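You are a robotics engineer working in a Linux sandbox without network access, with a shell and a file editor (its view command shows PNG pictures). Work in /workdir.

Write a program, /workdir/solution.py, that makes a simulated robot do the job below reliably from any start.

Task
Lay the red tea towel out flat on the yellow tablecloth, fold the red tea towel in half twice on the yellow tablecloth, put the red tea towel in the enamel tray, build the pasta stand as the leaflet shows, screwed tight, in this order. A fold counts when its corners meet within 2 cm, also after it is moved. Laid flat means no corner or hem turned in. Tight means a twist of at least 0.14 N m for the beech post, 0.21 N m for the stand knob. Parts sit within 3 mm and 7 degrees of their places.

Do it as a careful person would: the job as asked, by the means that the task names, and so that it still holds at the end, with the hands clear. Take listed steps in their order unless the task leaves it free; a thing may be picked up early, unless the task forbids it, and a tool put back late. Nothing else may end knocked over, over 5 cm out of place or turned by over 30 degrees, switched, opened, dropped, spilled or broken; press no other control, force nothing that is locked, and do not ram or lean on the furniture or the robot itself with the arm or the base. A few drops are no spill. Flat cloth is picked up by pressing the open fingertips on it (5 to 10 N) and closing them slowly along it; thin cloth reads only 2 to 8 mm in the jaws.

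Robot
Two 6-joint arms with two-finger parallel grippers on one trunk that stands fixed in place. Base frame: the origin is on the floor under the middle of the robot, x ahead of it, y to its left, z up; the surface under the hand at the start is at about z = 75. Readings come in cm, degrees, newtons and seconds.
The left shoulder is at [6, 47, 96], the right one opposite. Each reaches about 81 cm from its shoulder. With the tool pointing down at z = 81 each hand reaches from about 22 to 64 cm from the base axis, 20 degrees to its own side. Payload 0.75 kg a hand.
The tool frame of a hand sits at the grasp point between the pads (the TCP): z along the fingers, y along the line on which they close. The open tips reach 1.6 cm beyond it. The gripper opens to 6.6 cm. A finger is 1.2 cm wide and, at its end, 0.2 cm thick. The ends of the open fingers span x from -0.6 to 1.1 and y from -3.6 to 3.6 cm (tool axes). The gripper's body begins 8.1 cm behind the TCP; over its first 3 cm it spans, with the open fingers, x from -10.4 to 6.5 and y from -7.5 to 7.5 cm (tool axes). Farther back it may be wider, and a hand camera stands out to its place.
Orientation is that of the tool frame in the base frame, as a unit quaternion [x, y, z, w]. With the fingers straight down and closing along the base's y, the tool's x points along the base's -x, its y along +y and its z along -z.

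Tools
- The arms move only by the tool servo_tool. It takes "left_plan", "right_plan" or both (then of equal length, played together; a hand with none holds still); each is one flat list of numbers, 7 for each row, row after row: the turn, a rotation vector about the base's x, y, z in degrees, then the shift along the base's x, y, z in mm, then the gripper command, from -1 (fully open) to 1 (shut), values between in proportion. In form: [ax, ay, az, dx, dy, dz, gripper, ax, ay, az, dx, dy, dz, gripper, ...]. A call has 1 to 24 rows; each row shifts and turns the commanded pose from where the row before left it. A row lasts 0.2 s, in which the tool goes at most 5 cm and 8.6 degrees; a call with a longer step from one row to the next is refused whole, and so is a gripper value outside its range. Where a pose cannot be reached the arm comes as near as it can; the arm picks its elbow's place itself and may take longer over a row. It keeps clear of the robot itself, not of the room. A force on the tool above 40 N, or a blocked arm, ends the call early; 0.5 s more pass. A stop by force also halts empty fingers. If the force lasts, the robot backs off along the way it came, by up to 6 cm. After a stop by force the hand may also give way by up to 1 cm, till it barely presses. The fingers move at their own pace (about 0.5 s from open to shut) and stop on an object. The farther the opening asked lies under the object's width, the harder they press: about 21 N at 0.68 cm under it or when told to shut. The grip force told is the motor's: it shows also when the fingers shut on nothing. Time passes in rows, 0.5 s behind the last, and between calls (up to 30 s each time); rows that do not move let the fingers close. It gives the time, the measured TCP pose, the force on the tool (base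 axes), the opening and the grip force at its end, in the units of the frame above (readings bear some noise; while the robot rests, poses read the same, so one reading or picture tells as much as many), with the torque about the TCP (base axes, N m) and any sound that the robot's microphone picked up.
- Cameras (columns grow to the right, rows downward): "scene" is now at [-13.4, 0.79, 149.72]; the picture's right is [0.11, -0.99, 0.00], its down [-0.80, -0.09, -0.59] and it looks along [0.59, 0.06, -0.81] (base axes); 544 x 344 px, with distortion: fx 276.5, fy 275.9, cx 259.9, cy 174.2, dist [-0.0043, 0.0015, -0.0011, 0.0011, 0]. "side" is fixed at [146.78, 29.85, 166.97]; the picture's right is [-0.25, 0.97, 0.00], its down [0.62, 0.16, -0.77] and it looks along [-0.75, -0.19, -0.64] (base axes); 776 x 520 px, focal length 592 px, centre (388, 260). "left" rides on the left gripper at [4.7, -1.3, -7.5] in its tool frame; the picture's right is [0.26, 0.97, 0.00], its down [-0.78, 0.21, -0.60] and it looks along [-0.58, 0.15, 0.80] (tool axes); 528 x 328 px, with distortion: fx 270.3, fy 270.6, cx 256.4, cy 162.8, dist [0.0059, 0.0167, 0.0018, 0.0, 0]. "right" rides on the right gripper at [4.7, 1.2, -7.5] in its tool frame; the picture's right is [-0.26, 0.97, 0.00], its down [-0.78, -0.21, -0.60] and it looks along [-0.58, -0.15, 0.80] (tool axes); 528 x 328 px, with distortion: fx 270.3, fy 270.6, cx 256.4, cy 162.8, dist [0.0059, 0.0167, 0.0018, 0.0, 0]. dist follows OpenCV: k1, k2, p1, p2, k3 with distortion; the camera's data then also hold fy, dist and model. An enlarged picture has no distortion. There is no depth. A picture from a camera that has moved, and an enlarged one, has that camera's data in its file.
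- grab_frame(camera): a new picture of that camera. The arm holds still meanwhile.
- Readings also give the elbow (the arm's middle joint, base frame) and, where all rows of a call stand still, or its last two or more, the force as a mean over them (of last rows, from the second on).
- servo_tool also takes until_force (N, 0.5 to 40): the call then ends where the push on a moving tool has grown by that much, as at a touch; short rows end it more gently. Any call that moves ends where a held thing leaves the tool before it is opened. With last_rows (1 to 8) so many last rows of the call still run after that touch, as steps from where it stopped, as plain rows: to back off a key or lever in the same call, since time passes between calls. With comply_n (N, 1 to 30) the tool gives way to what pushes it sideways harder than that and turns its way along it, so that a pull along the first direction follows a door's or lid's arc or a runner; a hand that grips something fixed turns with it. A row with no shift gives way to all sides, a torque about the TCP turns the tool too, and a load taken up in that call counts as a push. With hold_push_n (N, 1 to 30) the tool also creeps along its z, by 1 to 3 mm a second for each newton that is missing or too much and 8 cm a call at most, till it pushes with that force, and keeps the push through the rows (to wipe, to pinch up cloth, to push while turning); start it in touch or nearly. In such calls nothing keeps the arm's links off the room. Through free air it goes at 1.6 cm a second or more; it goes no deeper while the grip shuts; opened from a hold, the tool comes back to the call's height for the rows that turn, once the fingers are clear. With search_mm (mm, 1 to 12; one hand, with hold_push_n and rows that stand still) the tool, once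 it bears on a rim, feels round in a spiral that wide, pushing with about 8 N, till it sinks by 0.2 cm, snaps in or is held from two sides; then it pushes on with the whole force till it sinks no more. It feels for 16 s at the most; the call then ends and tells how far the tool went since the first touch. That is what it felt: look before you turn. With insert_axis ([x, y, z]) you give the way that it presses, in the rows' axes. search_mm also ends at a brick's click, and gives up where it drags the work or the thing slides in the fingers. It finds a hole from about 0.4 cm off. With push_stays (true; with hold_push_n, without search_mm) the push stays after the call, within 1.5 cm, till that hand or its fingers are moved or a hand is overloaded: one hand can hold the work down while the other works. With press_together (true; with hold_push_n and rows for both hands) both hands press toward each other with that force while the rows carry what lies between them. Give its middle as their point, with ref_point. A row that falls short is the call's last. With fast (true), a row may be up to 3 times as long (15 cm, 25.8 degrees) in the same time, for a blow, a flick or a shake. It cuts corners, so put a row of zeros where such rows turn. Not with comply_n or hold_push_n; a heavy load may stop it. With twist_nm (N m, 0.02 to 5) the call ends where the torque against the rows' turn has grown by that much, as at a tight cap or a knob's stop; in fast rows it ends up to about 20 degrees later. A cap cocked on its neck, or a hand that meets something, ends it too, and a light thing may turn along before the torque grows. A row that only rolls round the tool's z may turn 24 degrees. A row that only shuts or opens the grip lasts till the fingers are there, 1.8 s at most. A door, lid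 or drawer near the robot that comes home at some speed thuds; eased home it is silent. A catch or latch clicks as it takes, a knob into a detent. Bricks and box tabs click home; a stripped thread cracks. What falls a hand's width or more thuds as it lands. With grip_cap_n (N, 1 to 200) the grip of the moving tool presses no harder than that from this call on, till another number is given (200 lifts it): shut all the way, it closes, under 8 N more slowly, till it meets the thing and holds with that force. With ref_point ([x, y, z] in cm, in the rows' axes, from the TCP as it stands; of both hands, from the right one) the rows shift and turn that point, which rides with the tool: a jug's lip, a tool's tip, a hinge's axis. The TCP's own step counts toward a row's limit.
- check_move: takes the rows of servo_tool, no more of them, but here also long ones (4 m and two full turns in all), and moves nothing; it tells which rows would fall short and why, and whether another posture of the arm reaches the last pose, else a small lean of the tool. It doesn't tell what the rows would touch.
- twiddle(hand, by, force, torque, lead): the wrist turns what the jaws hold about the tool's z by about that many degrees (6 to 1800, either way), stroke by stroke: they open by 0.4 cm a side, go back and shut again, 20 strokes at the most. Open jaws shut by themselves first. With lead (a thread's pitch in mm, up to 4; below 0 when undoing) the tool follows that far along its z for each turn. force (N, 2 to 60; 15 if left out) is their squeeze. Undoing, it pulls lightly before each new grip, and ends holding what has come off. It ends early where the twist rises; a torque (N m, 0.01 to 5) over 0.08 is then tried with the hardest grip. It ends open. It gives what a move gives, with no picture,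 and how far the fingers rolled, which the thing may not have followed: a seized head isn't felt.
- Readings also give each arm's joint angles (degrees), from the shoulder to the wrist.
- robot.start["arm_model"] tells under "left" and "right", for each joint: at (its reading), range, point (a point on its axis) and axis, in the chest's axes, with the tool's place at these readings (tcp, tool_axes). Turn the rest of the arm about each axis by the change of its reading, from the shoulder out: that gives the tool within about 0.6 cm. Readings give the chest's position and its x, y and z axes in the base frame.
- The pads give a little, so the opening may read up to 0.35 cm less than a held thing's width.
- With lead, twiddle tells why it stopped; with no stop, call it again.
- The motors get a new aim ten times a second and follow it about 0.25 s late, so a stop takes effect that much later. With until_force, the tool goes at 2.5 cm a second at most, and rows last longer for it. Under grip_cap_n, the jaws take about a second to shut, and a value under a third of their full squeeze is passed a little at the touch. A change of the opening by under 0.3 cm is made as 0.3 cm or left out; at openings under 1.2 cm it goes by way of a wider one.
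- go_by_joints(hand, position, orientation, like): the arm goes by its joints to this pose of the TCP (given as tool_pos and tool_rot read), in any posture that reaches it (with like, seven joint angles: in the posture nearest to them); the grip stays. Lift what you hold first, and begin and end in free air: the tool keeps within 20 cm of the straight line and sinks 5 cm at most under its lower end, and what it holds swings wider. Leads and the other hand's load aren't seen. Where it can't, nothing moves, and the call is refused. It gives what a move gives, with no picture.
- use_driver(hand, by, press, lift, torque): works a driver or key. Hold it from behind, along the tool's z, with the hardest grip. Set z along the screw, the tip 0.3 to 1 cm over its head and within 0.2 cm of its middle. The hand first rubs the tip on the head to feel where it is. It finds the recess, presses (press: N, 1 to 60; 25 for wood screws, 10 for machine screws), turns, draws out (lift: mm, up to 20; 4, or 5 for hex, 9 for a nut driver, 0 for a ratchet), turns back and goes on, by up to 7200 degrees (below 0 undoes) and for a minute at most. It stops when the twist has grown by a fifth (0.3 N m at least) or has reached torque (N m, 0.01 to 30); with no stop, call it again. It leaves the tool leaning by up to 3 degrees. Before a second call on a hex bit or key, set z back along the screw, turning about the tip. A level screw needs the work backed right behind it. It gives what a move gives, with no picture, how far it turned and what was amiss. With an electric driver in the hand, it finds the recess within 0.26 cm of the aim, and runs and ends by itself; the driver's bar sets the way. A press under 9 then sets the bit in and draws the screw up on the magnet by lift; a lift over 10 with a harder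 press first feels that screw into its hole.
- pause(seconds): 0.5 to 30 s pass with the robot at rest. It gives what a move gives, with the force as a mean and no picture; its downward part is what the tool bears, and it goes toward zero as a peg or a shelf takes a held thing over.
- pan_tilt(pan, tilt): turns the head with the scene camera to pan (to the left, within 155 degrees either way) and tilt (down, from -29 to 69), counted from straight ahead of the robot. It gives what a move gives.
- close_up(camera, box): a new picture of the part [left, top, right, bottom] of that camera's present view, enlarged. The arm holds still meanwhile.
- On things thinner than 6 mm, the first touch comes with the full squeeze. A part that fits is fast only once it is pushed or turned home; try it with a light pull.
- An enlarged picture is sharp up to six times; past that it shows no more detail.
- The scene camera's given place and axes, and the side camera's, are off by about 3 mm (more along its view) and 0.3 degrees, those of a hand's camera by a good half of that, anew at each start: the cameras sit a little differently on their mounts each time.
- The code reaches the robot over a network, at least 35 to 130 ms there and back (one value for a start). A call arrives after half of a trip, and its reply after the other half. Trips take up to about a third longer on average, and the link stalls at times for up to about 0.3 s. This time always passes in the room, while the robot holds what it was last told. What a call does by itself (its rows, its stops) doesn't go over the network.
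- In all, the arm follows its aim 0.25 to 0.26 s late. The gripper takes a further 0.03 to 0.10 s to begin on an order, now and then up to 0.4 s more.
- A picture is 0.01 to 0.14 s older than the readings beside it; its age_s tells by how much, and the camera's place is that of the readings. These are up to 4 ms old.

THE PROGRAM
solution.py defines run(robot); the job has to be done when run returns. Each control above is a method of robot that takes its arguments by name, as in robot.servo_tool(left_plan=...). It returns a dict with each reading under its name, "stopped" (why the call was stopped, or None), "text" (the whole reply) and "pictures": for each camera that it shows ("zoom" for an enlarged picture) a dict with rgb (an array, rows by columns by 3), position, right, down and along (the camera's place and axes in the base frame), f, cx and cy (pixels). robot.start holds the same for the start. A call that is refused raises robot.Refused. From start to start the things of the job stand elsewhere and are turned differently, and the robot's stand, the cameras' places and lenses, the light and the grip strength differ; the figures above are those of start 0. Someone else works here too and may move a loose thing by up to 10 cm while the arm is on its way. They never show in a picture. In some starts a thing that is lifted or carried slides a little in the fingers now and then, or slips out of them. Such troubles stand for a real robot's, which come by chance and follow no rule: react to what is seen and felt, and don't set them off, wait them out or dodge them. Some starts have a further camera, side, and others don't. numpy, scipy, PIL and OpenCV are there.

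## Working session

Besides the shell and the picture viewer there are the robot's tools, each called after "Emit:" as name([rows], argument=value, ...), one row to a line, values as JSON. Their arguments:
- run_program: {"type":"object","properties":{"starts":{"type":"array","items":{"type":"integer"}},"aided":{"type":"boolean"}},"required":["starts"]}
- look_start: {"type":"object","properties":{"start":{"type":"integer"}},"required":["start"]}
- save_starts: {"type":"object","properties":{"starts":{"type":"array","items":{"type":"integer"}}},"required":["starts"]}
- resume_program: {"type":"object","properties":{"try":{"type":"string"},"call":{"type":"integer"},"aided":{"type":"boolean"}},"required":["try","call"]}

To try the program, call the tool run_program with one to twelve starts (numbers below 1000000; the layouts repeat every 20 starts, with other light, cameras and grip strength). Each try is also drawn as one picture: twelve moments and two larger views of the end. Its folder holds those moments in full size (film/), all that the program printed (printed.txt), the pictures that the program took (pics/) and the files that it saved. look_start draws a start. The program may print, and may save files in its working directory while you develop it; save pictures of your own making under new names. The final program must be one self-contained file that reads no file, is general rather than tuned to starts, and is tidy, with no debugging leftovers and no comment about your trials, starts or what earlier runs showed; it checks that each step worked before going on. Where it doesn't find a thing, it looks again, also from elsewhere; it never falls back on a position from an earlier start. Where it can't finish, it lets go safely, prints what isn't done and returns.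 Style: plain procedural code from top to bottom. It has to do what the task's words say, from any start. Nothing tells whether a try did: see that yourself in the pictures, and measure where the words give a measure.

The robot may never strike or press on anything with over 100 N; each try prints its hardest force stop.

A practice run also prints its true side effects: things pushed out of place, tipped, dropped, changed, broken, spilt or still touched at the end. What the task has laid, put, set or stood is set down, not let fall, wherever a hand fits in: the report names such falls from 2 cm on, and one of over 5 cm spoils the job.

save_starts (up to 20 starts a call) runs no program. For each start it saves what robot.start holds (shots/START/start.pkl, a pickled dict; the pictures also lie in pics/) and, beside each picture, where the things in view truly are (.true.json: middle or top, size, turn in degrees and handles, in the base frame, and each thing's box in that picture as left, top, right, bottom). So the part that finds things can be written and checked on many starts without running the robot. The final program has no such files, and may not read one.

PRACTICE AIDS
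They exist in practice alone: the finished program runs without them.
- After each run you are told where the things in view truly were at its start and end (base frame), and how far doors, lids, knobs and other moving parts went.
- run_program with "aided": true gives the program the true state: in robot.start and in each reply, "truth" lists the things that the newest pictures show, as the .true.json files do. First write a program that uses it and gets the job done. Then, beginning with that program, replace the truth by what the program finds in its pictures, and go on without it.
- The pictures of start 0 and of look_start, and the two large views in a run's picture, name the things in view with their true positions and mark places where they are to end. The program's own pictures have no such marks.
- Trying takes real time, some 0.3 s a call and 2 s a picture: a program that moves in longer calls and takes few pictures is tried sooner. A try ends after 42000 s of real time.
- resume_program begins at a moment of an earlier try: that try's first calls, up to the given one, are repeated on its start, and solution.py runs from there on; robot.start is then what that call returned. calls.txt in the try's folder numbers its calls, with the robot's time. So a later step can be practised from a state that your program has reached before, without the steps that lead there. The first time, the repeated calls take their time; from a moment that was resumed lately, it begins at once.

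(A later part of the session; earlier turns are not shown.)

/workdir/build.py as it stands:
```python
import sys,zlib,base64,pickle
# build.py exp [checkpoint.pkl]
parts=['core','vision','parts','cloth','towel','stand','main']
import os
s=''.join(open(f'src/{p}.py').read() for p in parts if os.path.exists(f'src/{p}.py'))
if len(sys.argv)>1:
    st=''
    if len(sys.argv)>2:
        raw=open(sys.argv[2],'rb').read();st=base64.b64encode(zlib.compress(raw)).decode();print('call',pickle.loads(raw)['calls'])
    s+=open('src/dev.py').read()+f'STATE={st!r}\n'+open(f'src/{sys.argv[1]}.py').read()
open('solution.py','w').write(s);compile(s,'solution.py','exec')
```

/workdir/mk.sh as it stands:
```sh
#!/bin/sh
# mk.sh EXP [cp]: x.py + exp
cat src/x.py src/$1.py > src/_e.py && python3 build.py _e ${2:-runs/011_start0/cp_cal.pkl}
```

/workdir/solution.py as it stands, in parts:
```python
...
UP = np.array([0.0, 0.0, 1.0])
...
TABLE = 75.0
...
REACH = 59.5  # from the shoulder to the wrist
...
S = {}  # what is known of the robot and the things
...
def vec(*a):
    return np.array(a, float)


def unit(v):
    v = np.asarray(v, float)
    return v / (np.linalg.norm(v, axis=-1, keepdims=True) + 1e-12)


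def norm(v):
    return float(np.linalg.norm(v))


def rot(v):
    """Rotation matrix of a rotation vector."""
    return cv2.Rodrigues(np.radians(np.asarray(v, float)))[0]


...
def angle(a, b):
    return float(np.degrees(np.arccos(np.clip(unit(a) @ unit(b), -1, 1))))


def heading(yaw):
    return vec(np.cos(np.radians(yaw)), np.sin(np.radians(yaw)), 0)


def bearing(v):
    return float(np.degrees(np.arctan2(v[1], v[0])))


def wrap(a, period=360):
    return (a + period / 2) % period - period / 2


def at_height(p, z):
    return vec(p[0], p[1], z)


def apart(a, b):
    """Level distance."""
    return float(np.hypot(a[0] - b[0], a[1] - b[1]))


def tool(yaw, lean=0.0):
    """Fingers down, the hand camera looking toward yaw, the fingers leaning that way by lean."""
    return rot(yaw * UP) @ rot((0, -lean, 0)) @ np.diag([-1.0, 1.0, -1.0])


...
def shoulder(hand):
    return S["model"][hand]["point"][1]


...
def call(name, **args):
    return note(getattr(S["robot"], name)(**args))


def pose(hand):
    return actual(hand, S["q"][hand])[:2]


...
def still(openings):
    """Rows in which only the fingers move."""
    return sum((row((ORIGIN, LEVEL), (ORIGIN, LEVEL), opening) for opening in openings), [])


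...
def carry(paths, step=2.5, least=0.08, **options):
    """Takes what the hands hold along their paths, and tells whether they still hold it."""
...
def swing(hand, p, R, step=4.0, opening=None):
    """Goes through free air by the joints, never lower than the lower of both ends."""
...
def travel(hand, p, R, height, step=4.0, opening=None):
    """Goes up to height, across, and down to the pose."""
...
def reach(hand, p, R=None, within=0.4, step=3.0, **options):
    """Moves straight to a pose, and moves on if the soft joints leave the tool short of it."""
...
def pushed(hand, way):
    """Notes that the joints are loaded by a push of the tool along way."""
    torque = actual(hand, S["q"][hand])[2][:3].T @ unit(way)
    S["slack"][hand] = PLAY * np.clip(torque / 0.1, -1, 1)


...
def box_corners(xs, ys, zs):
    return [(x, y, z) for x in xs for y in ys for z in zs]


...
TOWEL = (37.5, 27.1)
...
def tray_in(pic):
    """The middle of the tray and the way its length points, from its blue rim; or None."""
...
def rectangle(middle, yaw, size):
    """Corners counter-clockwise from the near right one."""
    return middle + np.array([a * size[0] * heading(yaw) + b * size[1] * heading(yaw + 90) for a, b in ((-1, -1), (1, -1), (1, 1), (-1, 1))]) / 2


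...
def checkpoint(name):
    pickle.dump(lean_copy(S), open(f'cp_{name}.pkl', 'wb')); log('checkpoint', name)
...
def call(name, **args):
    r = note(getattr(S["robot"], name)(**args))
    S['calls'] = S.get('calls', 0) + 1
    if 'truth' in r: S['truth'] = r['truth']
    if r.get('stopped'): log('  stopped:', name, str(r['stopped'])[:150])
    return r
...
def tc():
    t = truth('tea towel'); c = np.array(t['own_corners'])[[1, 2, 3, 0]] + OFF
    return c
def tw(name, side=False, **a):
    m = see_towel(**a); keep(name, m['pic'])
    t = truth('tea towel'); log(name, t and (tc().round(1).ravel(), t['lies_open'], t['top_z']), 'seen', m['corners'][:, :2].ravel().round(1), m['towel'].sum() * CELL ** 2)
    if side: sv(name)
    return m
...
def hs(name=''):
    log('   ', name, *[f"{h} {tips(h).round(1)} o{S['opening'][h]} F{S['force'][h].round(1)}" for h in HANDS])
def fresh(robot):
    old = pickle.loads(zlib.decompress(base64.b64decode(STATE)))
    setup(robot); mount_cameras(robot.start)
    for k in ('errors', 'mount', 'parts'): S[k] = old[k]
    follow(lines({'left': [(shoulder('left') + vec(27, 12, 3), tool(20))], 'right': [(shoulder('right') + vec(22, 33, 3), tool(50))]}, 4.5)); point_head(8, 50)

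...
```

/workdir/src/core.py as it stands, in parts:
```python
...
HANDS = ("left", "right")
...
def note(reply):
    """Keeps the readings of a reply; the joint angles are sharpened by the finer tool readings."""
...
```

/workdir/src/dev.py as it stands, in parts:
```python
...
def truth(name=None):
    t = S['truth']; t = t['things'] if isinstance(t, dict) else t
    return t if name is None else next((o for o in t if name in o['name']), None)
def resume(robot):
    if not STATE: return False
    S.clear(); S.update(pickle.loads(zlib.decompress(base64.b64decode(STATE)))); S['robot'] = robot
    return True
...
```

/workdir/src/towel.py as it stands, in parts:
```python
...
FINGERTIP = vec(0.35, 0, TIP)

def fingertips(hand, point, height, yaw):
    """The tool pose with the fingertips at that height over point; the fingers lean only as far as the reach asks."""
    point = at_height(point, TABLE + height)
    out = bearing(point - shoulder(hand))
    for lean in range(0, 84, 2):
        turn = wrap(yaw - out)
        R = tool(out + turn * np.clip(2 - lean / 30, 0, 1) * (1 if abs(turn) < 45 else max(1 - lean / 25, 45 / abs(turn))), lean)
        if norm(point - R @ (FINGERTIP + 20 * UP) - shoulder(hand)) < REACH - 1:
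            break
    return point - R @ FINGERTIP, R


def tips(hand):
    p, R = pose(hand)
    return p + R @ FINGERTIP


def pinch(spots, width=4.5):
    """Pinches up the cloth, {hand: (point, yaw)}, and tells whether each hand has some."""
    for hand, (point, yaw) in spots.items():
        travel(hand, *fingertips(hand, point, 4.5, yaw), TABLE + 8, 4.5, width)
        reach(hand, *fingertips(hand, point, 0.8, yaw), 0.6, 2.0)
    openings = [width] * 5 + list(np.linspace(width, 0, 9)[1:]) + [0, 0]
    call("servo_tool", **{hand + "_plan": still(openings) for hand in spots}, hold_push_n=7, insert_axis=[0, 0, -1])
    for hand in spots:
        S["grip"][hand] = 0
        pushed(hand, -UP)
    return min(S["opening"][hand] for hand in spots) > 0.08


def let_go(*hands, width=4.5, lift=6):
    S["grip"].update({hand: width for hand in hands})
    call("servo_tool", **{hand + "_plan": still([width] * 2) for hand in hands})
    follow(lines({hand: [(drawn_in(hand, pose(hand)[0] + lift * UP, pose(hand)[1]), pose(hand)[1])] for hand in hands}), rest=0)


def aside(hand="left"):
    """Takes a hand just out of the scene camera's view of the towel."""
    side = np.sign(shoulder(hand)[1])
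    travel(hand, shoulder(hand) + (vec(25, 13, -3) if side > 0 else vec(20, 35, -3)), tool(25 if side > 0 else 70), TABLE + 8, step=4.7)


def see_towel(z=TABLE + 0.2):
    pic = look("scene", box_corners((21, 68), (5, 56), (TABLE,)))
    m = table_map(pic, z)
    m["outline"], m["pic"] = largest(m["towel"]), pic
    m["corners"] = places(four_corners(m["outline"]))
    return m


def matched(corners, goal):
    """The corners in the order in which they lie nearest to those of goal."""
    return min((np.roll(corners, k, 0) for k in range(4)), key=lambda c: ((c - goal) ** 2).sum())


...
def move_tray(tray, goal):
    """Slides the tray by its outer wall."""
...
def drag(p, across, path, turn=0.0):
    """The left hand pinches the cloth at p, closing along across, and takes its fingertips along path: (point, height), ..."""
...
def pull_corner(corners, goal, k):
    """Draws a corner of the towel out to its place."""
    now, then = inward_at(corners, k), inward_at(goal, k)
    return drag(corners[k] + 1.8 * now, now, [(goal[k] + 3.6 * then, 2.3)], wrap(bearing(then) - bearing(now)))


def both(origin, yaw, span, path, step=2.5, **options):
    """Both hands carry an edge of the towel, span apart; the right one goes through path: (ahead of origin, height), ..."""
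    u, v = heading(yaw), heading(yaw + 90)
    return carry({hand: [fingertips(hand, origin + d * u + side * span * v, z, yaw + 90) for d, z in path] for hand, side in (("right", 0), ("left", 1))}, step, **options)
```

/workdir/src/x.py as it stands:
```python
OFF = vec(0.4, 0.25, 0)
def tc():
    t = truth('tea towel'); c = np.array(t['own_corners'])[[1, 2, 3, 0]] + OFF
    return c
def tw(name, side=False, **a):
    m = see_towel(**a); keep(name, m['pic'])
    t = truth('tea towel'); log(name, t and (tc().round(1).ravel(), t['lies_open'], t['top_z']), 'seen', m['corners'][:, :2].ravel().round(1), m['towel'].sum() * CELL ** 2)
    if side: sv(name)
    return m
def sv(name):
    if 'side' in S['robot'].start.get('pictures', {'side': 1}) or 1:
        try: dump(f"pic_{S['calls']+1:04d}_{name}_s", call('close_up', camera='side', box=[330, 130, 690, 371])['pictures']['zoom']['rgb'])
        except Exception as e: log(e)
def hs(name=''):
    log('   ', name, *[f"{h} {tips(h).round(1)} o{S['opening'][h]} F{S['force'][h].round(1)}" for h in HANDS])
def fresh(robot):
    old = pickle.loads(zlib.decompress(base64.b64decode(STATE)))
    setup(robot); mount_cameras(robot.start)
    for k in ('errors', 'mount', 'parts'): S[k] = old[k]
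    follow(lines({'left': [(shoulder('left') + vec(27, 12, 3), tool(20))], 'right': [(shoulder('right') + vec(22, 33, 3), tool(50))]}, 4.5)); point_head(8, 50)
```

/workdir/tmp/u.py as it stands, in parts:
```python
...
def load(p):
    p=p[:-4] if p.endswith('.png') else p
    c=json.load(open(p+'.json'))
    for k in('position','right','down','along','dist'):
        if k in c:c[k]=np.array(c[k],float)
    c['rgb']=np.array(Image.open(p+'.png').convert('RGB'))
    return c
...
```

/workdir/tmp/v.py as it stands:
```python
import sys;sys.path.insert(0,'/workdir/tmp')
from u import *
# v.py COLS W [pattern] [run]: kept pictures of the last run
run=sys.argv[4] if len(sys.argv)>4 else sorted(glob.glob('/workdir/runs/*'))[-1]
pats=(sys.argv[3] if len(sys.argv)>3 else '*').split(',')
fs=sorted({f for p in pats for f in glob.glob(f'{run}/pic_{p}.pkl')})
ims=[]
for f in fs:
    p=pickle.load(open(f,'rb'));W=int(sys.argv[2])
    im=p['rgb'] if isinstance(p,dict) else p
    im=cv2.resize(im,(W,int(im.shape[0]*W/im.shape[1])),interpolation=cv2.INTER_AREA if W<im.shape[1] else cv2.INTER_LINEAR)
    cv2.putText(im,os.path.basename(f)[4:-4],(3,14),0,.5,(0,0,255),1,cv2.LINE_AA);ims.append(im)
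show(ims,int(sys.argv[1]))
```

View /workdir/tmp/m.png

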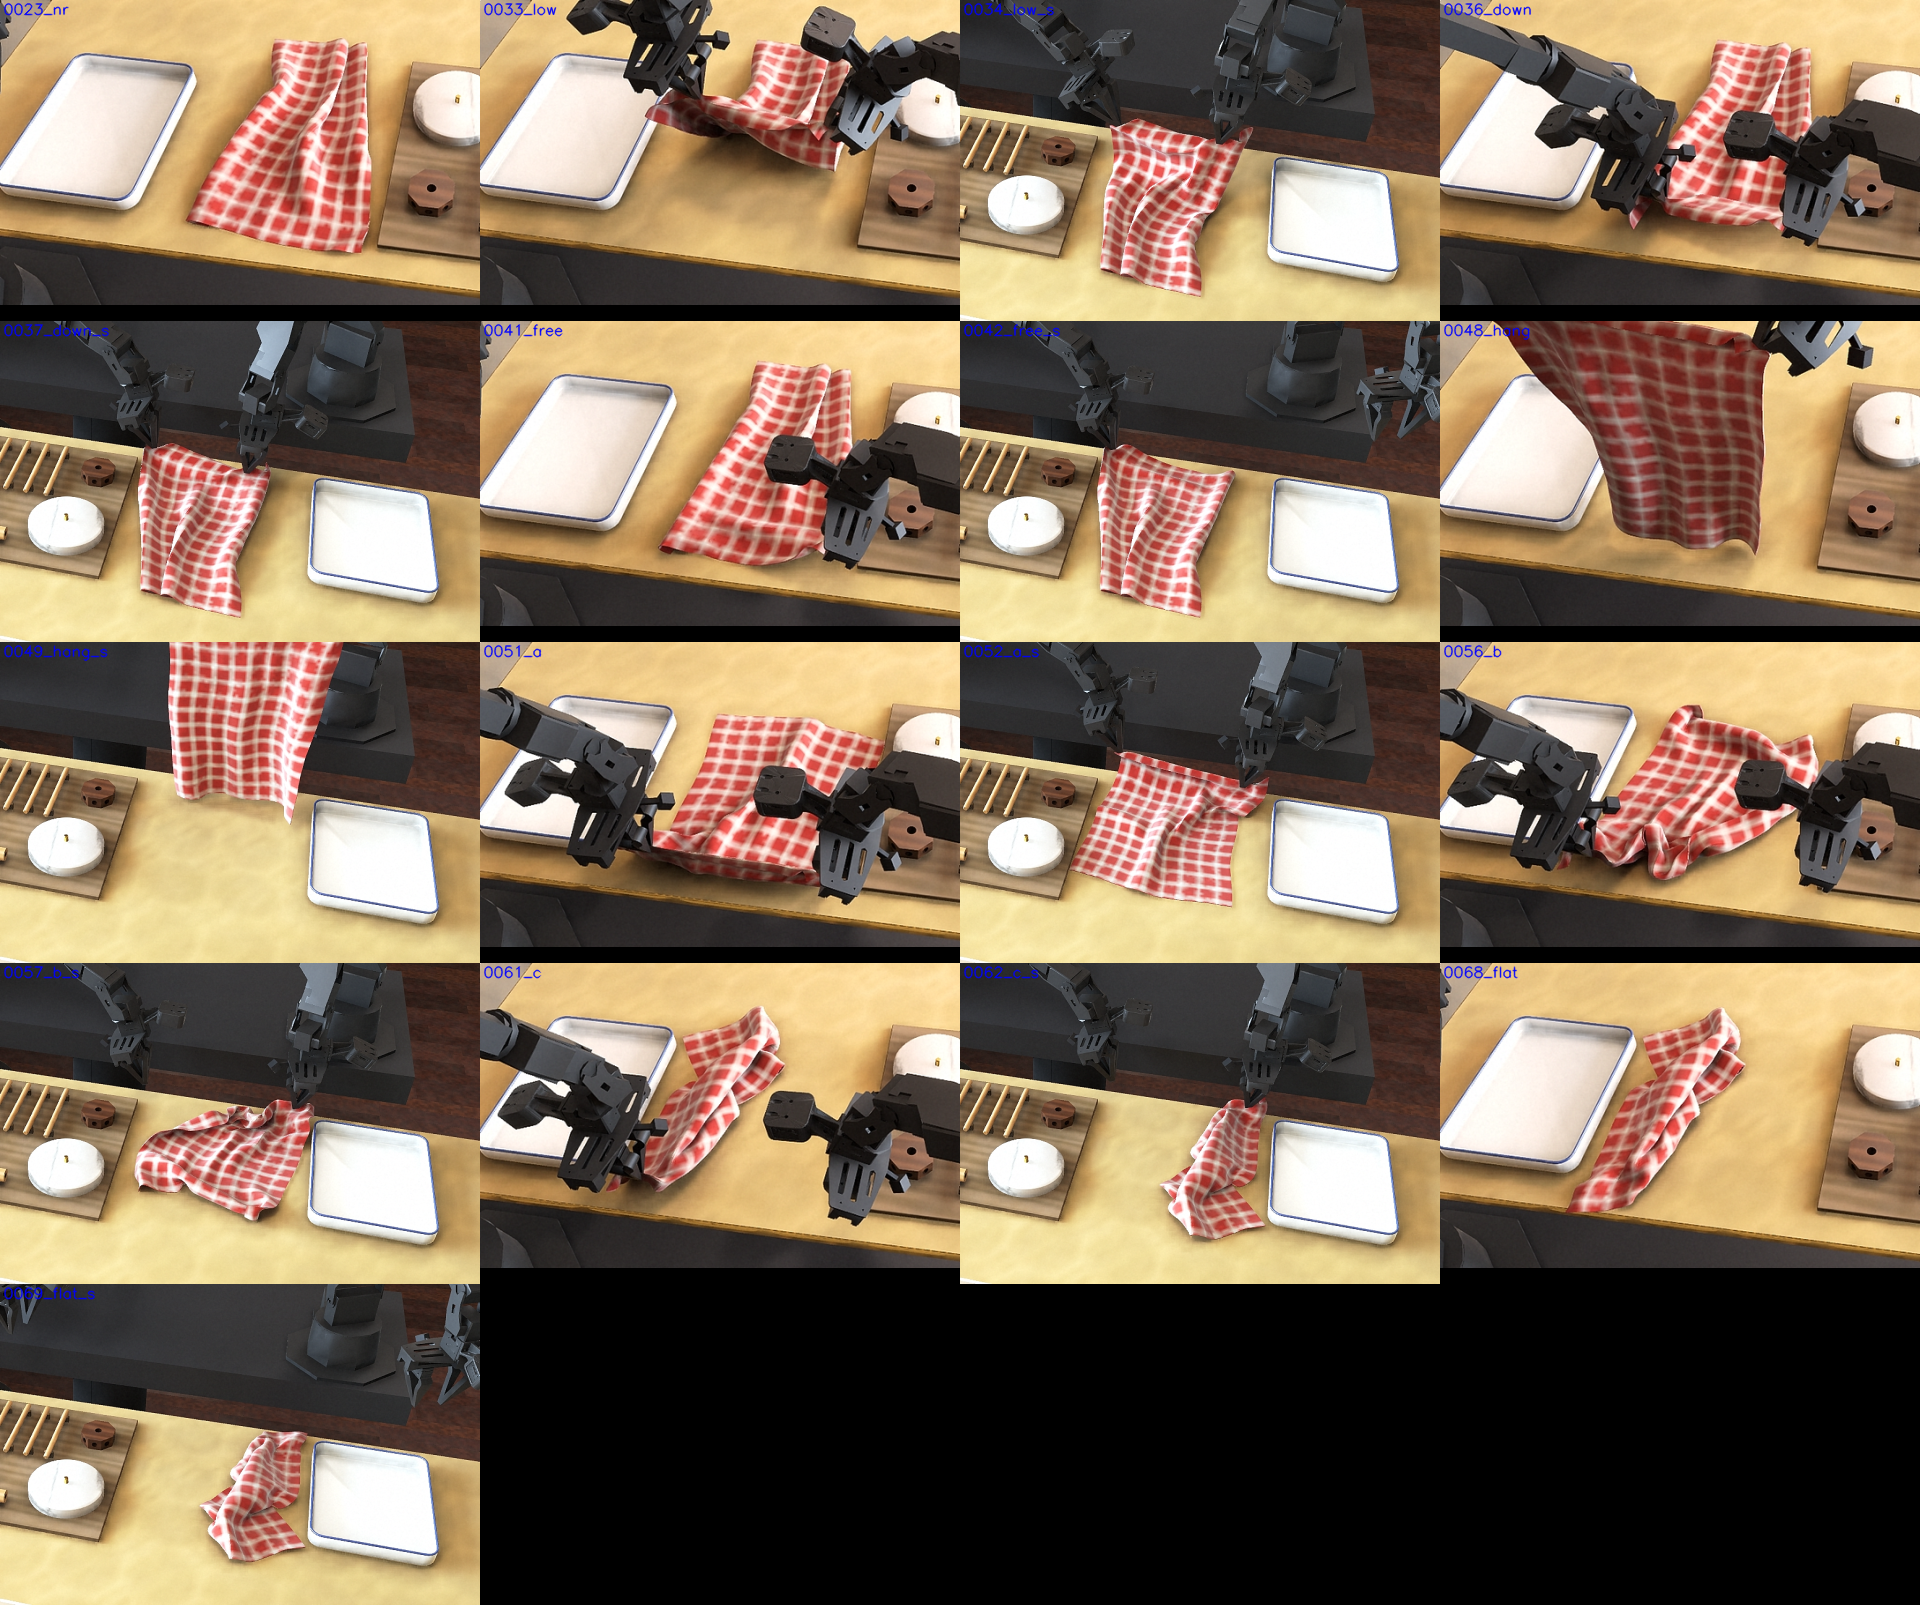

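```bash
cd /workdir
python3 - <<'E'
s=open('src/towel.py').read()
a=s.index('def fingertips'); b=s.index('def tips(')
s=s[:a]+'''def fingertips(hand, point, height, yaw):
    """The tool pose with the fingertips at that height over point, closing across yaw; the fingers lean only as far as the reach asks."""
    point = at_height(point, TABLE + height)
    out = bearing(point - shoulder(hand))
    toward = out + wrap(yaw - out, 180) * (height < 1)
    for lean in range(0, 84, 2):
        R = rot(lean * heading(toward - 90)) @ tool(yaw)
        if norm(point - R @ (FINGERTIP + 20 * UP) - shoulder(hand)) < REACH - 1:
            break
    return point - R @ FINGERTIP, R


'''+s[b:]
a=s.index('def pinch('); b=s.index('def let_go(')
s=s[:a]+'''def pinch(spots, width=4.5):
    """Pinches up the cloth, {hand: (point, yaw)}, and tells whether each hand has some."""
    for hand, (point, yaw) in spots.items():
        p, R = fingertips(hand, point, 0.8, yaw)
        travel(hand, p + 4 * UP, R, TABLE + 8, 4.5, width)
        reach(hand, p, R, 0.6, 2.0)
    openings = [width] * 5 + list(np.linspace(width, 0, 9)[1:]) + [0, 0]
    for _ in range(3):
        if not call("servo_tool", **{hand + "_plan": still(openings) for hand in spots}, hold_push_n=7, insert_axis=[0, 0, -1])["stopped"]:
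            break
        openings = [o for o in openings if o < max(S["opening"][hand] for hand in spots)] + [0]
    for hand in spots:
        S["grip"][hand] = 0
        pushed(hand, -UP)
    return min(S["opening"][hand] for hand in spots) > 0.08


'''+s[b:]
s=s.replace("box_corners((21, 68), (5, 56), (TABLE,))","box_corners((21, 66), (8, 62), (TABLE,))")
a=s.index('def both(')
s=s[:a]+'''def both(steps, step=2.5, **options):
    """Both hands carry the towel; each step gives (point, height, yaw) for the right and the left fingertips."""
    return carry({hand: [fingertips(hand, *s[k]) for s in steps] for k, hand in enumerate(("right", "left"))}, step, **options)
'''
open('src/towel.py','w').write(s)
E
cat > src/e9.py <<'E'

def run(robot):
    fresh(robot)
    m = tw('start'); tray = tray_in(m['pic']); S['tray'] = tray
    Y = 13.2
    move_tray(tray, (vec(tray[0][0], Y + 37.5 + 12, TABLE), 0))
    goal = rectangle(vec(43.5, Y + 13.5, TABLE), 0, TOWEL)
    pull_corner(matched(m['corners'], goal), goal, 0); aside()
    c = matched(tw('nr')['corners'], goal)
    v = unit(c[3] - c[0]); u = np.cross(v, UP); yaw = bearing(v)
    pinch(dict(right=(c[0] + 1.8 * u + 1.0 * v, yaw), left=(c[3] + 1.8 * u - 2.5 * v, yaw))); hs('pinched')
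    span = apart(tips('left'), tips('right'))
    def edge(x, h, y=Y + 2.5): return (vec(x, y, 0), h, 90), (vec(x, y + span, 0), h, 90)
    both([((tips('right'), 2, yaw), (tips('left'), 2, yaw)), edge(34, 14), edge(34, 28), edge(30, 36.5)], 3.5); hs('hang'); tw('hang', 1)
    both([edge(*s) for s in ((37, 36.5), (43, 36.5), (46, 36), (45.9, 35.5), (45, 30), (42, 24), (38, 18), (34, 12.5), (30, 8), (28, 4), (28, 3))], 14, fast=True)
    hs('laid'); let_go('left'); aside(); tw('laid', 1); checkpoint('laid')
    t = tc(); u = unit(at_height(t[1] - t[0], 0)); v = np.cross(UP, u); yaw = bearing(u)
    pinch(dict(left=(t[1] - 1.3 * u + 1.8 * v, yaw))); hs('pinched')
    span = 37.5 - 4.05 - 1.3 - 0.7
    r, l = tips('right'), tips('left')
    def turned(x, h, a, s=span, dx=0): return (vec(x + dx, Y + 4, 0), h + abs(dx) * 0 + 2.5 * (h > 20), 90 - a), (vec(x, Y + 4, 0) + s * heading(a), h, a)
    both([((r, 4, 90), (l, 2, yaw)), turned(27, 14, 0, span - 3), turned(28, 26, 15), turned(34, 26, 45), turned(42, 26, 70), turned(48, 25, 90)], 3); hs('hang2'); tw('hang2', 1)
    both([turned(48, 22.5, 90), turned(43, 18, 90, dx=-1), turned(35, 10, 90, dx=-2), turned(27.5, 2.5, 90, dx=-2.7)]); hs('down2'); tw('down2', 1)
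    let_go('left', 'right'); aside('right'); aside()
    m = tw('flat', 1); checkpoint('flat')
E
./mk.sh e9
cat > tmp/dry.py <<'E'
# dry run of solution.py against a kinematic stand-in (reach check only)
import sys,pickle,numpy as np,os
os.chdir('/tmp');ns={};exec(compile(open('/workdir/solution.py').read(),'s','exec'),ns)
st=pickle.load(open('/workdir/shots/0/start.pkl','rb'))
class R: start=st
ns['setup'](R);ns['mount_cameras'](st);globals().update(ns)
def follow_(ways,openings=None,rest=1,free=True,**o):
    for h,w in ways.items():
        w=np.array([S['q'][h],*w]);S['q'][h]=w[-1]
        print(h,len(w),'maxstep',abs(np.diff(w,axis=0)).max(0).round(0),'lo',w.min(0).round(0),'hi',w.max(0).round(0),tips(h).round(1))
    return dict(stopped=None)
ns['follow']=follow_
E
cat > tmp/d1.py <<'E'
exec(open('/workdir/tmp/dry.py').read())
print(S['model']['left']['range'].T)
Y=13.2;span=21
for h,p in(('right',vec(28,14.5,0)),('left',vec(28,35,0))): swing(h,*fingertips(h,p,.8,90))
def edge(x, h, y=Y + 2.5): return (vec(x, y, 0), h, 90), (vec(x, y + span, 0), h, 90)
both([edge(34, 14), edge(34, 28), edge(30, 36.5)], 3.5)
both([edge(*s) for s in ((37, 36.5), (43, 36.5), (46, 36), (45.9, 35.5), (45, 30), (42, 24), (38, 18), (34, 12.5), (30, 8), (28, 4), (28, 3))], 14, fast=True)
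swing('left',*fingertips('left',vec(51,15,0),.8,0));span=31.4
def turned(x, h, a, s=span, dx=0): return (vec(x + dx, Y + 4, 0), h + 2.5 * (h > 20), 90 - a), (vec(x, Y + 4, 0) + s * heading(a), h, a)
for s in [turned(27, 14, 0, span - 3), turned(28, 26, 15), turned(34, 26, 45), turned(42, 26, 70), turned(48, 25, 90),turned(48, 22.5, 90), turned(43, 18, 90, dx=-1), turned(35, 10, 90, dx=-2), turned(27.5, 2.5, 90, dx=-2.7)]: both([s],3);print('   lean',angle(pose('right')[1][:,2],-UP),angle(pose('left')[1][:,2],-UP))
E
python3 tmp/d1.py
```

```text
call 52
[[-175. -104.    2. -175. -105. -175.]
 [ 175.   70.  178.  175.  126.  175.]]
right 12 maxstep [1. 3. 1. 1. 4. 7.] lo [ 54.  29.  44.   0.  53. -27.] hi [68. 62. 55. 10. 96. 54.] [28.  14.5 75.8]
left 13 maxstep [0. 3. 5. 0. 7. 7.] lo [28.  1. 89.  0. 26. 29.] hi [ 29.  11. 143.   0.  91. 118.] [28.  35.  75.8]
right 14 maxstep [1. 3. 2. 2. 1. 1.] lo [ 66.  33.  41.  -0.  50. -27.] hi [ 69.  62.  47.  10.  54. -21.] [ 30.   15.7 111.5]
left 14 maxstep [2. 5. 5. 0. 7. 2.] lo [ 20. -17.  95.   0.  26. 109.] hi [ 28.  11. 143.   0. 103. 118.] [ 30.   36.7 111.5]
right 12 maxstep [ 5.  5.  3.  0. 15.  5.] lo [ 58.  33.  41.  -1.  24. -32.] hi [ 71.  60.  45.  -0.  55. -19.] [28.  15.7 78. ]
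left 12 maxstep [ 5. 12. 18.  0. 13.  5.] lo [ 14. -17.  60.   0.  31. 104.] hi [ 24.  13. 144.   0. 107. 114.] [28.  36.7 78. ]
left 12 maxstep [1. 4. 8. 0. 3. 7.] lo [24.  5. 58.  0. 31. 35.] hi [ 35.  54. 144.   0.  68. 114.] [51.  15.  75.8]
right 6 maxstep [0. 2. 1. 0. 1. 0.] lo [ 71.  51.  43.  -0.  51. -19.] hi [ 72.  60.  45.  -0.  56. -18.] [27.  17.2 89. ]
left 6 maxstep [1. 2. 5. 0. 4. 1.] lo [31. 49. 43. -0. 68. 31.] hi [35. 54. 58.  0. 85. 35.] [55.4 17.2 89. ]
   lean 30.00118199968552 4.000111464906205
right 6 maxstep [0. 3. 2. 0. 1. 3.] lo [ 71.  39.  43.  -0.  53. -18.] hi [72. 51. 46.  1. 56. -4.] [ 28.   17.2 103.5]
left 6 maxstep [2. 4. 3. 0. 1. 1.] lo [22. 35. 43.  0. 83. 31.] hi [31. 49. 47.  0. 85. 37.] [ 58.3  25.3 101. ]
   lean 44.00161032106486 14.00189934877911
right 6 maxstep [1. 1. 1. 0. 2. 5.] lo [66. 39. 45. -0. 45. -4.] hi [71. 40. 46.  1. 53. 21.] [ 34.   17.2 103.5]
left 6 maxstep [3. 1. 2. 0. 3. 4.] lo [ 8. 33. 46. -0. 85. 37.] hi [22. 35. 49.  0. 99. 53.] [ 56.2  39.4 101. ]
   lean 50.00070997285297 0.0011955370754521619
right 5 maxstep [2. 2. 1. 1. 4. 5.] lo [60. 40. 44.  0. 32. 21.] hi [66. 44. 46.  1. 45. 40.] [ 42.   17.2 103.5]
left 5 maxstep [2. 3. 6. 0. 2. 4.] lo [-0. 22. 48.  0. 92. 53.] hi [ 8. 33. 66.  0. 99. 70.] [ 52.7  46.7 101. ]
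   lean 60.00185136573982 0.0005854615436126081
right 4 maxstep [1. 2. 1. 1. 5. 6.] lo [56. 44. 43.  0. 18. 40.] hi [60. 49. 45.  2. 32. 56.] [ 48.   17.2 102.5]
left 4 maxstep [1. 4. 6. 0. 3. 6.] lo [-3. 12. 66.  0. 85. 70.] hi [-0. 22. 83.  0. 92. 87.] [ 48.   48.6 100. ]
   lean 70.00004772567229 0.0003994465567495345
right 2 maxstep [0. 1. 1. 0. 0. 0.] lo [56. 49. 43.  1. 18. 56.] hi [57. 50. 44.  1. 18. 56.] [ 48.   17.2 100. ]
left 2 maxstep [0. 1. 4. 0. 5. 0.] lo [-3. 12. 83.  0. 81. 87.] hi [-3. 13. 87.  0. 85. 87.] [48.  48.6 97.5]
   lean 68.0006993455152 0.0004469054480624965
right 4 maxstep [1. 1. 2. 1. 6. 2.] lo [57. 50. 43.  0. 18. 56.] hi [60. 52. 45.  1. 35. 60.] [42.  17.2 93. ]
left 4 maxstep [0. 3. 7. 0. 4. 0.] lo [-3.  6. 87.  0. 69. 87.] hi [ -3.  13. 105.   0.  81.  87.] [43.  48.6 93. ]
   lean 50.002378655549215 0.0002538595117482867
right 5 maxstep [2. 2. 1. 1. 3. 2.] lo [60. 52. 43. -0. 35. 60.] hi [67. 56. 45.  0. 46. 67.] [33.  17.2 85. ]
left 5 maxstep [0. 2. 7. 0. 5. 0.] lo [ -4.   0. 105.   0.  50.  86.] hi [ -3.   6. 130.   0.  69.  87.] [35.  48.6 85. ]
   lean 34.00159653234163 0.0001600091172922274
right 5 maxstep [2. 2. 1. 0. 2. 2.] lo [67. 56. 43. -0. 46. 67.] hi [73. 62. 45.  0. 51. 73.] [24.8 17.2 77.5]
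left 5 maxstep [0. 2. 5. 0. 6. 0.] lo [ -5.   0. 130.   0.  28.  85.] hi [ -4.   3. 149.   0.  50.  86.] [27.5 48.6 77.5]
   lean 24.00152322343659 0.0002667929944037051
```

Emit:
run_program(starts=[0], aided=true)

```text
start 0: the program ran to its end; ended at 111 s after 58 calls; force stops 0; side effects: towel tray was pushed out of place; picture: runs/019_start0/film.png
truly, at the start (base frame, cm): red tea towel middle [46.5, 27.4, 76.0], its own corners [[29.7, 34.5, 75.1], [28.4, 21.3, 75.1], [63.8, 21.8, 75.1], [61.5, 36.3, 75.1]], 51% lying open; yellow tablecloth top [58.6, 16.1, 75.0], turned -90.0 degrees; towel tray top [39.6, 48.6, 75.4], turned -75.0 degrees; marble foot middle [50.1, 3.1, 77.6], turned -90.0 degrees; walnut hub middle [34.6, 5.1, 77.0], turned -90.0 degrees; brass washer middle [49.1, -12.9, 76.9], turned -90.0 degrees; drying rod middle [36.1, -2.4, 77.1], turned -90.0 degrees; drying rod middle [36.1, -6.2, 77.1], turned -90.0 degrees; drying rod middle [36.1, -10.0, 77.1], turned -90.0 degrees; drying rod middle [36.1, -13.8, 77.1], turned -90.0 degrees; drying rod middle [36.1, -17.6, 77.1], turned -90.0 degrees; drying rod middle [36.1, -21.4, 77.1], turned -90.0 degrees; drying rod middle [36.1, -25.2, 77.1], turned -90.0 degrees; drying rod middle [36.1, -29.0, 77.1], turned -90.0 degrees; beech post middle [55.6, -17.8, 77.7], turned 0.0 degrees; stand knob middle [49.1, -20.9, 77.4], turned -90.0 degrees
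truly, at the end (base frame, cm): red tea towel middle [39.3, 20.7, 76.3], its own corners [[42.9, 15.3, 76.8], [23.0, 16.8, 75.1], [39.1, 9.0, 77.0], [42.8, 34.9, 75.7]], 34% lying open; yellow tablecloth top [58.6, 16.1, 75.0], turned -90.0 degrees; towel tray top [40.0, 62.4, 75.4], turned -90.0 degrees; marble foot middle [50.1, 3.1, 77.6], turned -90.0 degrees; walnut hub middle [34.6, 5.1, 77.0], turned -90.0 degrees; brass washer middle [49.1, -12.9, 76.9], turned -90.0 degrees; drying rod middle [36.1, -2.4, 77.1], turned -90.0 degrees; drying rod middle [36.1, -6.2, 77.1], turned -90.0 degrees; drying rod middle [36.1, -10.0, 77.1], turned -90.0 degrees; drying rod middle [36.1, -13.8, 77.1], turned -90.0 degrees; drying rod middle [36.1, -17.6, 77.1], turned -90.0 degrees; drying rod middle [36.1, -21.4, 77.1], turned -90.0 degrees; drying rod middle [36.1, -25.2, 77.1], turned -90.0 degrees; drying rod middle [36.1, -29.0, 77.1], turned -90.0 degrees; beech post middle [55.6, -17.7, 77.7], turned 0.0 degrees; stand knob middle [49.1, -20.9, 77.4], turned -90.0 degrees
```

```bash
cd /workdir && cat runs/019_start0/log.txt; python3 tmp/v.py 4 480
```

```text
[4#4 5] start (array([28.8, 21.6, 75.1, 64.2, 22. , 75.1, 61.9, 36.6, 75.1, 30.1, 34.8, 75.1]), 0.51, 78.5) seen [62.  36.2 31.6 37.4 29.2 21.6 65.  20.4] 534.16
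[44#24 82] nr (array([25.5, 13.6, 75.1, 61.5, 21.6, 75.1, 62.6, 34.6, 75.1, 27. , 34. , 75.1]), 0.68, 77.9) seen [62.4 34.4 27.6 37.  26.  13.6 62.6 19.2] 704.4
[64#30 159]     pinched left [29.2 34.5 75.1] o1.12 F[ 2.6 -0.6 10.2] right [28.1 14.6 75.4] o0.68 F[3.  3.4 9.6]
[68#31 176]     hang left [ 30.1  35.4 111.5] o1.04 F[ 1.3  0.5 -3.8] right [ 29.6  16.7 109.6] o0.25 F[ 0.5  0.5 -3.2]
[68#32 177] hang (array([ 29.7,  16.2, 108.8,  24.8,  20.2,  75.7,  31.2,  44. ,  79.3,  30.7,  37.4, 109.7]), 0.11, 113.4) seen [66.2 69.2 35.4 45.4 27.6 20.6 68.  33. ] 1119.96
[72#34 192]     laid left [27.8 35.4 78.4] o1.04 F[ 2.2 -0.8  2.5] right [27.5 14.7 79.4] o0.22 F[1.9 3.2 2.6]
[78#38 219] laid (array([27.5, 14. , 79. , 53.1, 11.4, 75.1, 56.1, 38.6, 75.1, 21. , 38.8, 71.4]), 0.85, 80.7) seen [27.2 16.2 52.6 11.6 55.6 38.8 22.6 40. ] 684.8
[78#39 220] checkpoint laid
[89#43 274]     pinched left [51.7 13.4 75.2] o0.0 F[ 1.4 -1.7  8.6] right [27.4 14.7 79.4] o0.22 F[1.  2.6 2.1]
[96#45 300]     hang2 left [48.5 48.5 99.9] o0.0 F[8.2 0.5 2.1] right [ 48.2  17.5 101.2] o0.22 F[ -7.4 -11.2  -1.3]
[96#46 301] hang2 (array([ 47.5,  17.8, 100.6,  45.1,   9.6,  76. ,  44.6,  36.4,  75.1,  45.4,  16.4,  79.2]), 0.29, 102.0) seen [41.2  8.8 72.4 24.4 71.6 27.8 45.  36.2] 356.88
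[100#48 321]     down2 left [27.  48.6 78.2] o0.0 F[ 1.4 -0.7  3. ] right [24.8 16.7 76. ] o0.22 F[ -4.4 -12.2   1.6]
[100#49 322] down2 (array([24. , 17. , 75.8, 39.5,  9.4, 77. , 43.2, 35.2, 75.7, 43.3, 15.6, 76.9]), 0.33, 79.2) seen [44.  35.2 34.8 19.4 46.8 17.2 54.2 29.6] 209.52
[111#57 352] flat (array([23.4, 17. , 75.1, 39.5,  9.2, 77. , 43.2, 35.2, 75.7, 43.3, 15.6, 76.8]), 0.34, 79.2) seen [44.4 35.4 24.  17.  40.4  9.6 54.6 28.8] 322.84
[111#58 353] checkpoint flat
```

View /workdir/tmp/m.png

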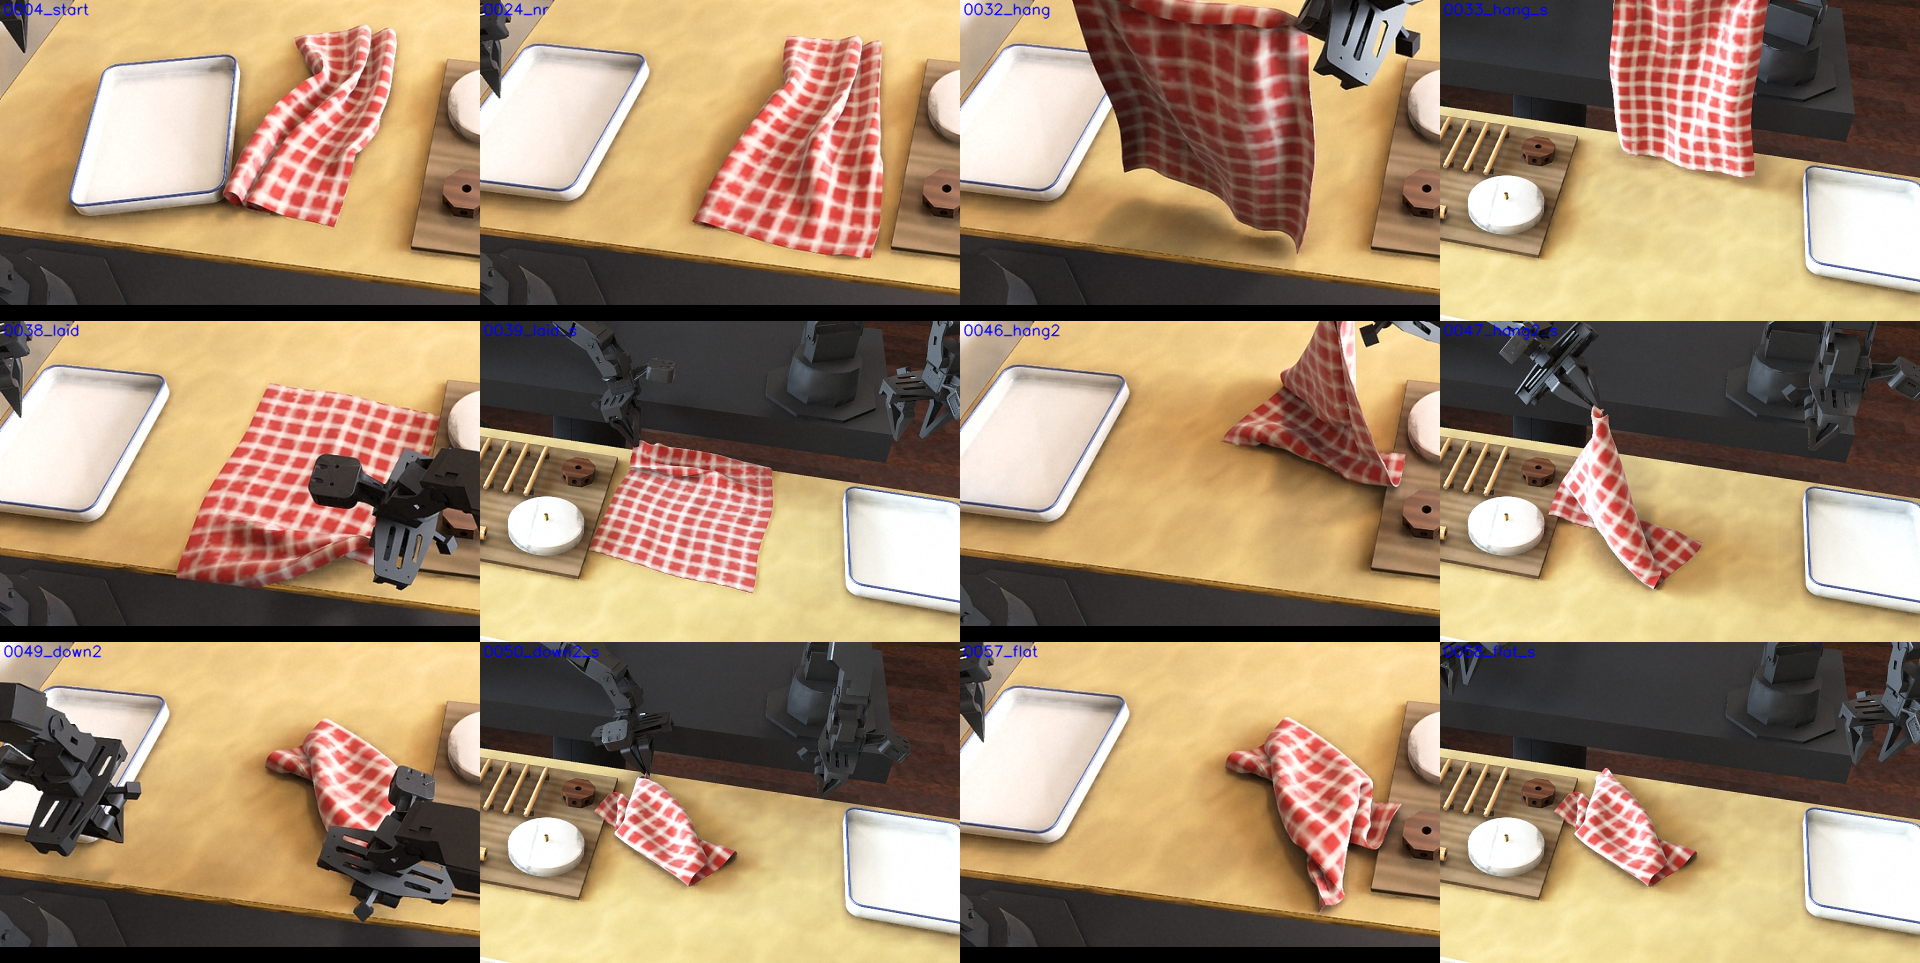

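```bash
cd /workdir
sed -n 28,36p runs/019_start0/calls.txt; python3 - <<'E'
import pickle
s=pickle.load(open('runs/019_start0/cp_laid.pkl','rb'));print(s.keys(), s['reply']['text'])
E
cat >> src/x.py <<'E'
def again(robot, calls):
    # resume at any call: calibration from the stored state, readings from robot.start
    resume(robot); note(robot.start); S['calls'] = calls
    for h in HANDS:
        S['slack'][h] = np.zeros(6); S['grip'][h] = 0 if S['opening'][h] < 1.5 else S['opening'][h]
E
cat > src/e10.py <<'E'

def run(robot):
    again(robot, 31); Y = 13.2
    span = apart(tips('left'), tips('right')) + 0.8
    def edge(x, h, y=Y + 2.0): return (vec(x, y, 0), h, 90), (vec(x, y + span, 0), h, 90)
    for _ in range(2): both([edge(27, 37)], 1.5); hs('start')
    call('pause', seconds=1.0); tw('hang', 1)
    both([edge(*s) for s in ((35, 37), (43.5, 37), (49, 36.5), (49, 34), (47, 27), (43, 21), (38, 15), (34, 10), (30, 6), (27.5, 4), (27.4, 4))], 14, fast=True)
    hs('laid'); tw('held', 1); let_go('left', 'right'); aside('right'); aside(); tw('laid', 1); checkpoint('laid')
    t = tc(); far = (t[1] + t[2]) / 2; u = heading(bearing(t[2] - t[1]) - 90)
    if far[0] < 61:
        drag(far - 1.8 * u, u, [(vec(62.5 - 4.05, Y + 13.5, 0), 2.5)], -bearing(u)); aside(); tw('flat', 1)
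    checkpoint('flat')
    if truth('tea towel')['lies_open'] < 0.93: return
    c = tc(); v = unit(at_height(c[3] - c[0], 0)); u = np.cross(v, UP); yaw = bearing(v)
    if not pinch(dict(right=(c[0] + 1.8 * u + 1.0 * v, yaw), left=(c[3] + 1.8 * u - 1.5 * v, yaw))): return hs('empty')
    hs('pinched')
    span = apart(tips('left'), tips('right')); inset = (tips('right') - c[0]) @ v
    both([((tips('right'), 2, yaw), (tips('left'), 2, yaw)), edge(27.5, 12, Y + 1.5), edge(27, 24.5, Y + 1.5), edge(27, 19, Y + 1.5), edge(28, 16, Y + 1.5)]); hs('back'); tw('back', 1)
    t = tc(); v = unit(at_height(t[2] - t[1], 0)); u = np.cross(v, UP); yaw = bearing(v)
    o = (t[1] + t[2]) / 2 - (27.1 / 2 - inset) * v
    def over(d, h): return (o - d * u, h, yaw), (o - d * u + span * v, h, yaw)
    both([over(13, 12.5), over(8, 8), over(4.05, 3.5)], 2); both([over(4.05, 3)], 1); hs('over'); tw('over', 1)
    let_go('left', 'right'); aside('right'); aside(); m = tw('fold1', 1); checkpoint('fold1')
    c = matched(m['corners'], rectangle(m['corners'].mean(0), 0, (19, 27)))
    v = unit(c[2] + c[3] - c[0] - c[1])
    a, b = 0.45 * c[0] + 0.55 * c[1], 0.45 * c[3] + 0.55 * c[2]
    w = norm(b - a); mid = (a + b) / 2
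    drag(a + 1.8 * v, v, [(mid + d * v, z) for d, z in ((-7, 6), (-2, 9), (4, 8), (w / 2 - 4.05, 3.5))]); aside()
    tw('fold2', 1); checkpoint('fold2')
E
./mk.sh e10 runs/019_start0/cp_laid.pkl
```

```text
28 53.3 s servo_tool
29 54.7 s servo_tool
30 64.5 s servo_tool
31 68.2 s servo_tool
32 68.3 s close_up
33 68.5 s close_up
34 71.8 s servo_tool
35 73.0 s servo_tool
36 74.4 s servo_tool
dict_keys(['model', 'errors', 'mount', 'lens', 'q', 'slack', 'grip', 'opening', 'force', 'sights', 'reply', 'parts', 'calls', 'tray']) time_s: 77.8
left_tool_pos: [31.03, 59.73, 93.15]
left_tool_rot: [-0.208, 0.978, -0.023, 0.003]
left_contact_force: [-0.1, -1.3, -3.6]
left_moment: [0.04, -0.13, 0.05]
left_opening: 4.46
left_grasp_force: 0.1
left_joint angles: [-28.8, -8.6, 0.0, 125.2, 2.9, 63.9, -6.1]
left_elbow: [7.19, 47.69, 126.59]
right_tool_pos: [27.24, 13.77, 80.57]
right_tool_rot: [0.693, -0.69, -0.096, -0.187]
right_contact_force: [1.1, 1.8, 2.2]
right_moment: [-0.17, 0.01, -0.03]
right_opening: 0.22
right_grasp_force: 21.2
right_joint angles: [70.5, 54.3, 0.0, 55.0, 0.9, 46.5, -20.2]
right_elbow: [15.29, -20.8, 108.7]
left joints allow a turn about the tool's z of: [160.0, -180.0]
chest position: [0.0, 0.0, 96.02]
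chest axes: [[1.0, 0.0, 0.0], [0.0, 1.0, 0.0], [0.0, 0.0, 1.0]]
head pan, tilt: [7.9, 50.1]
call 39
```

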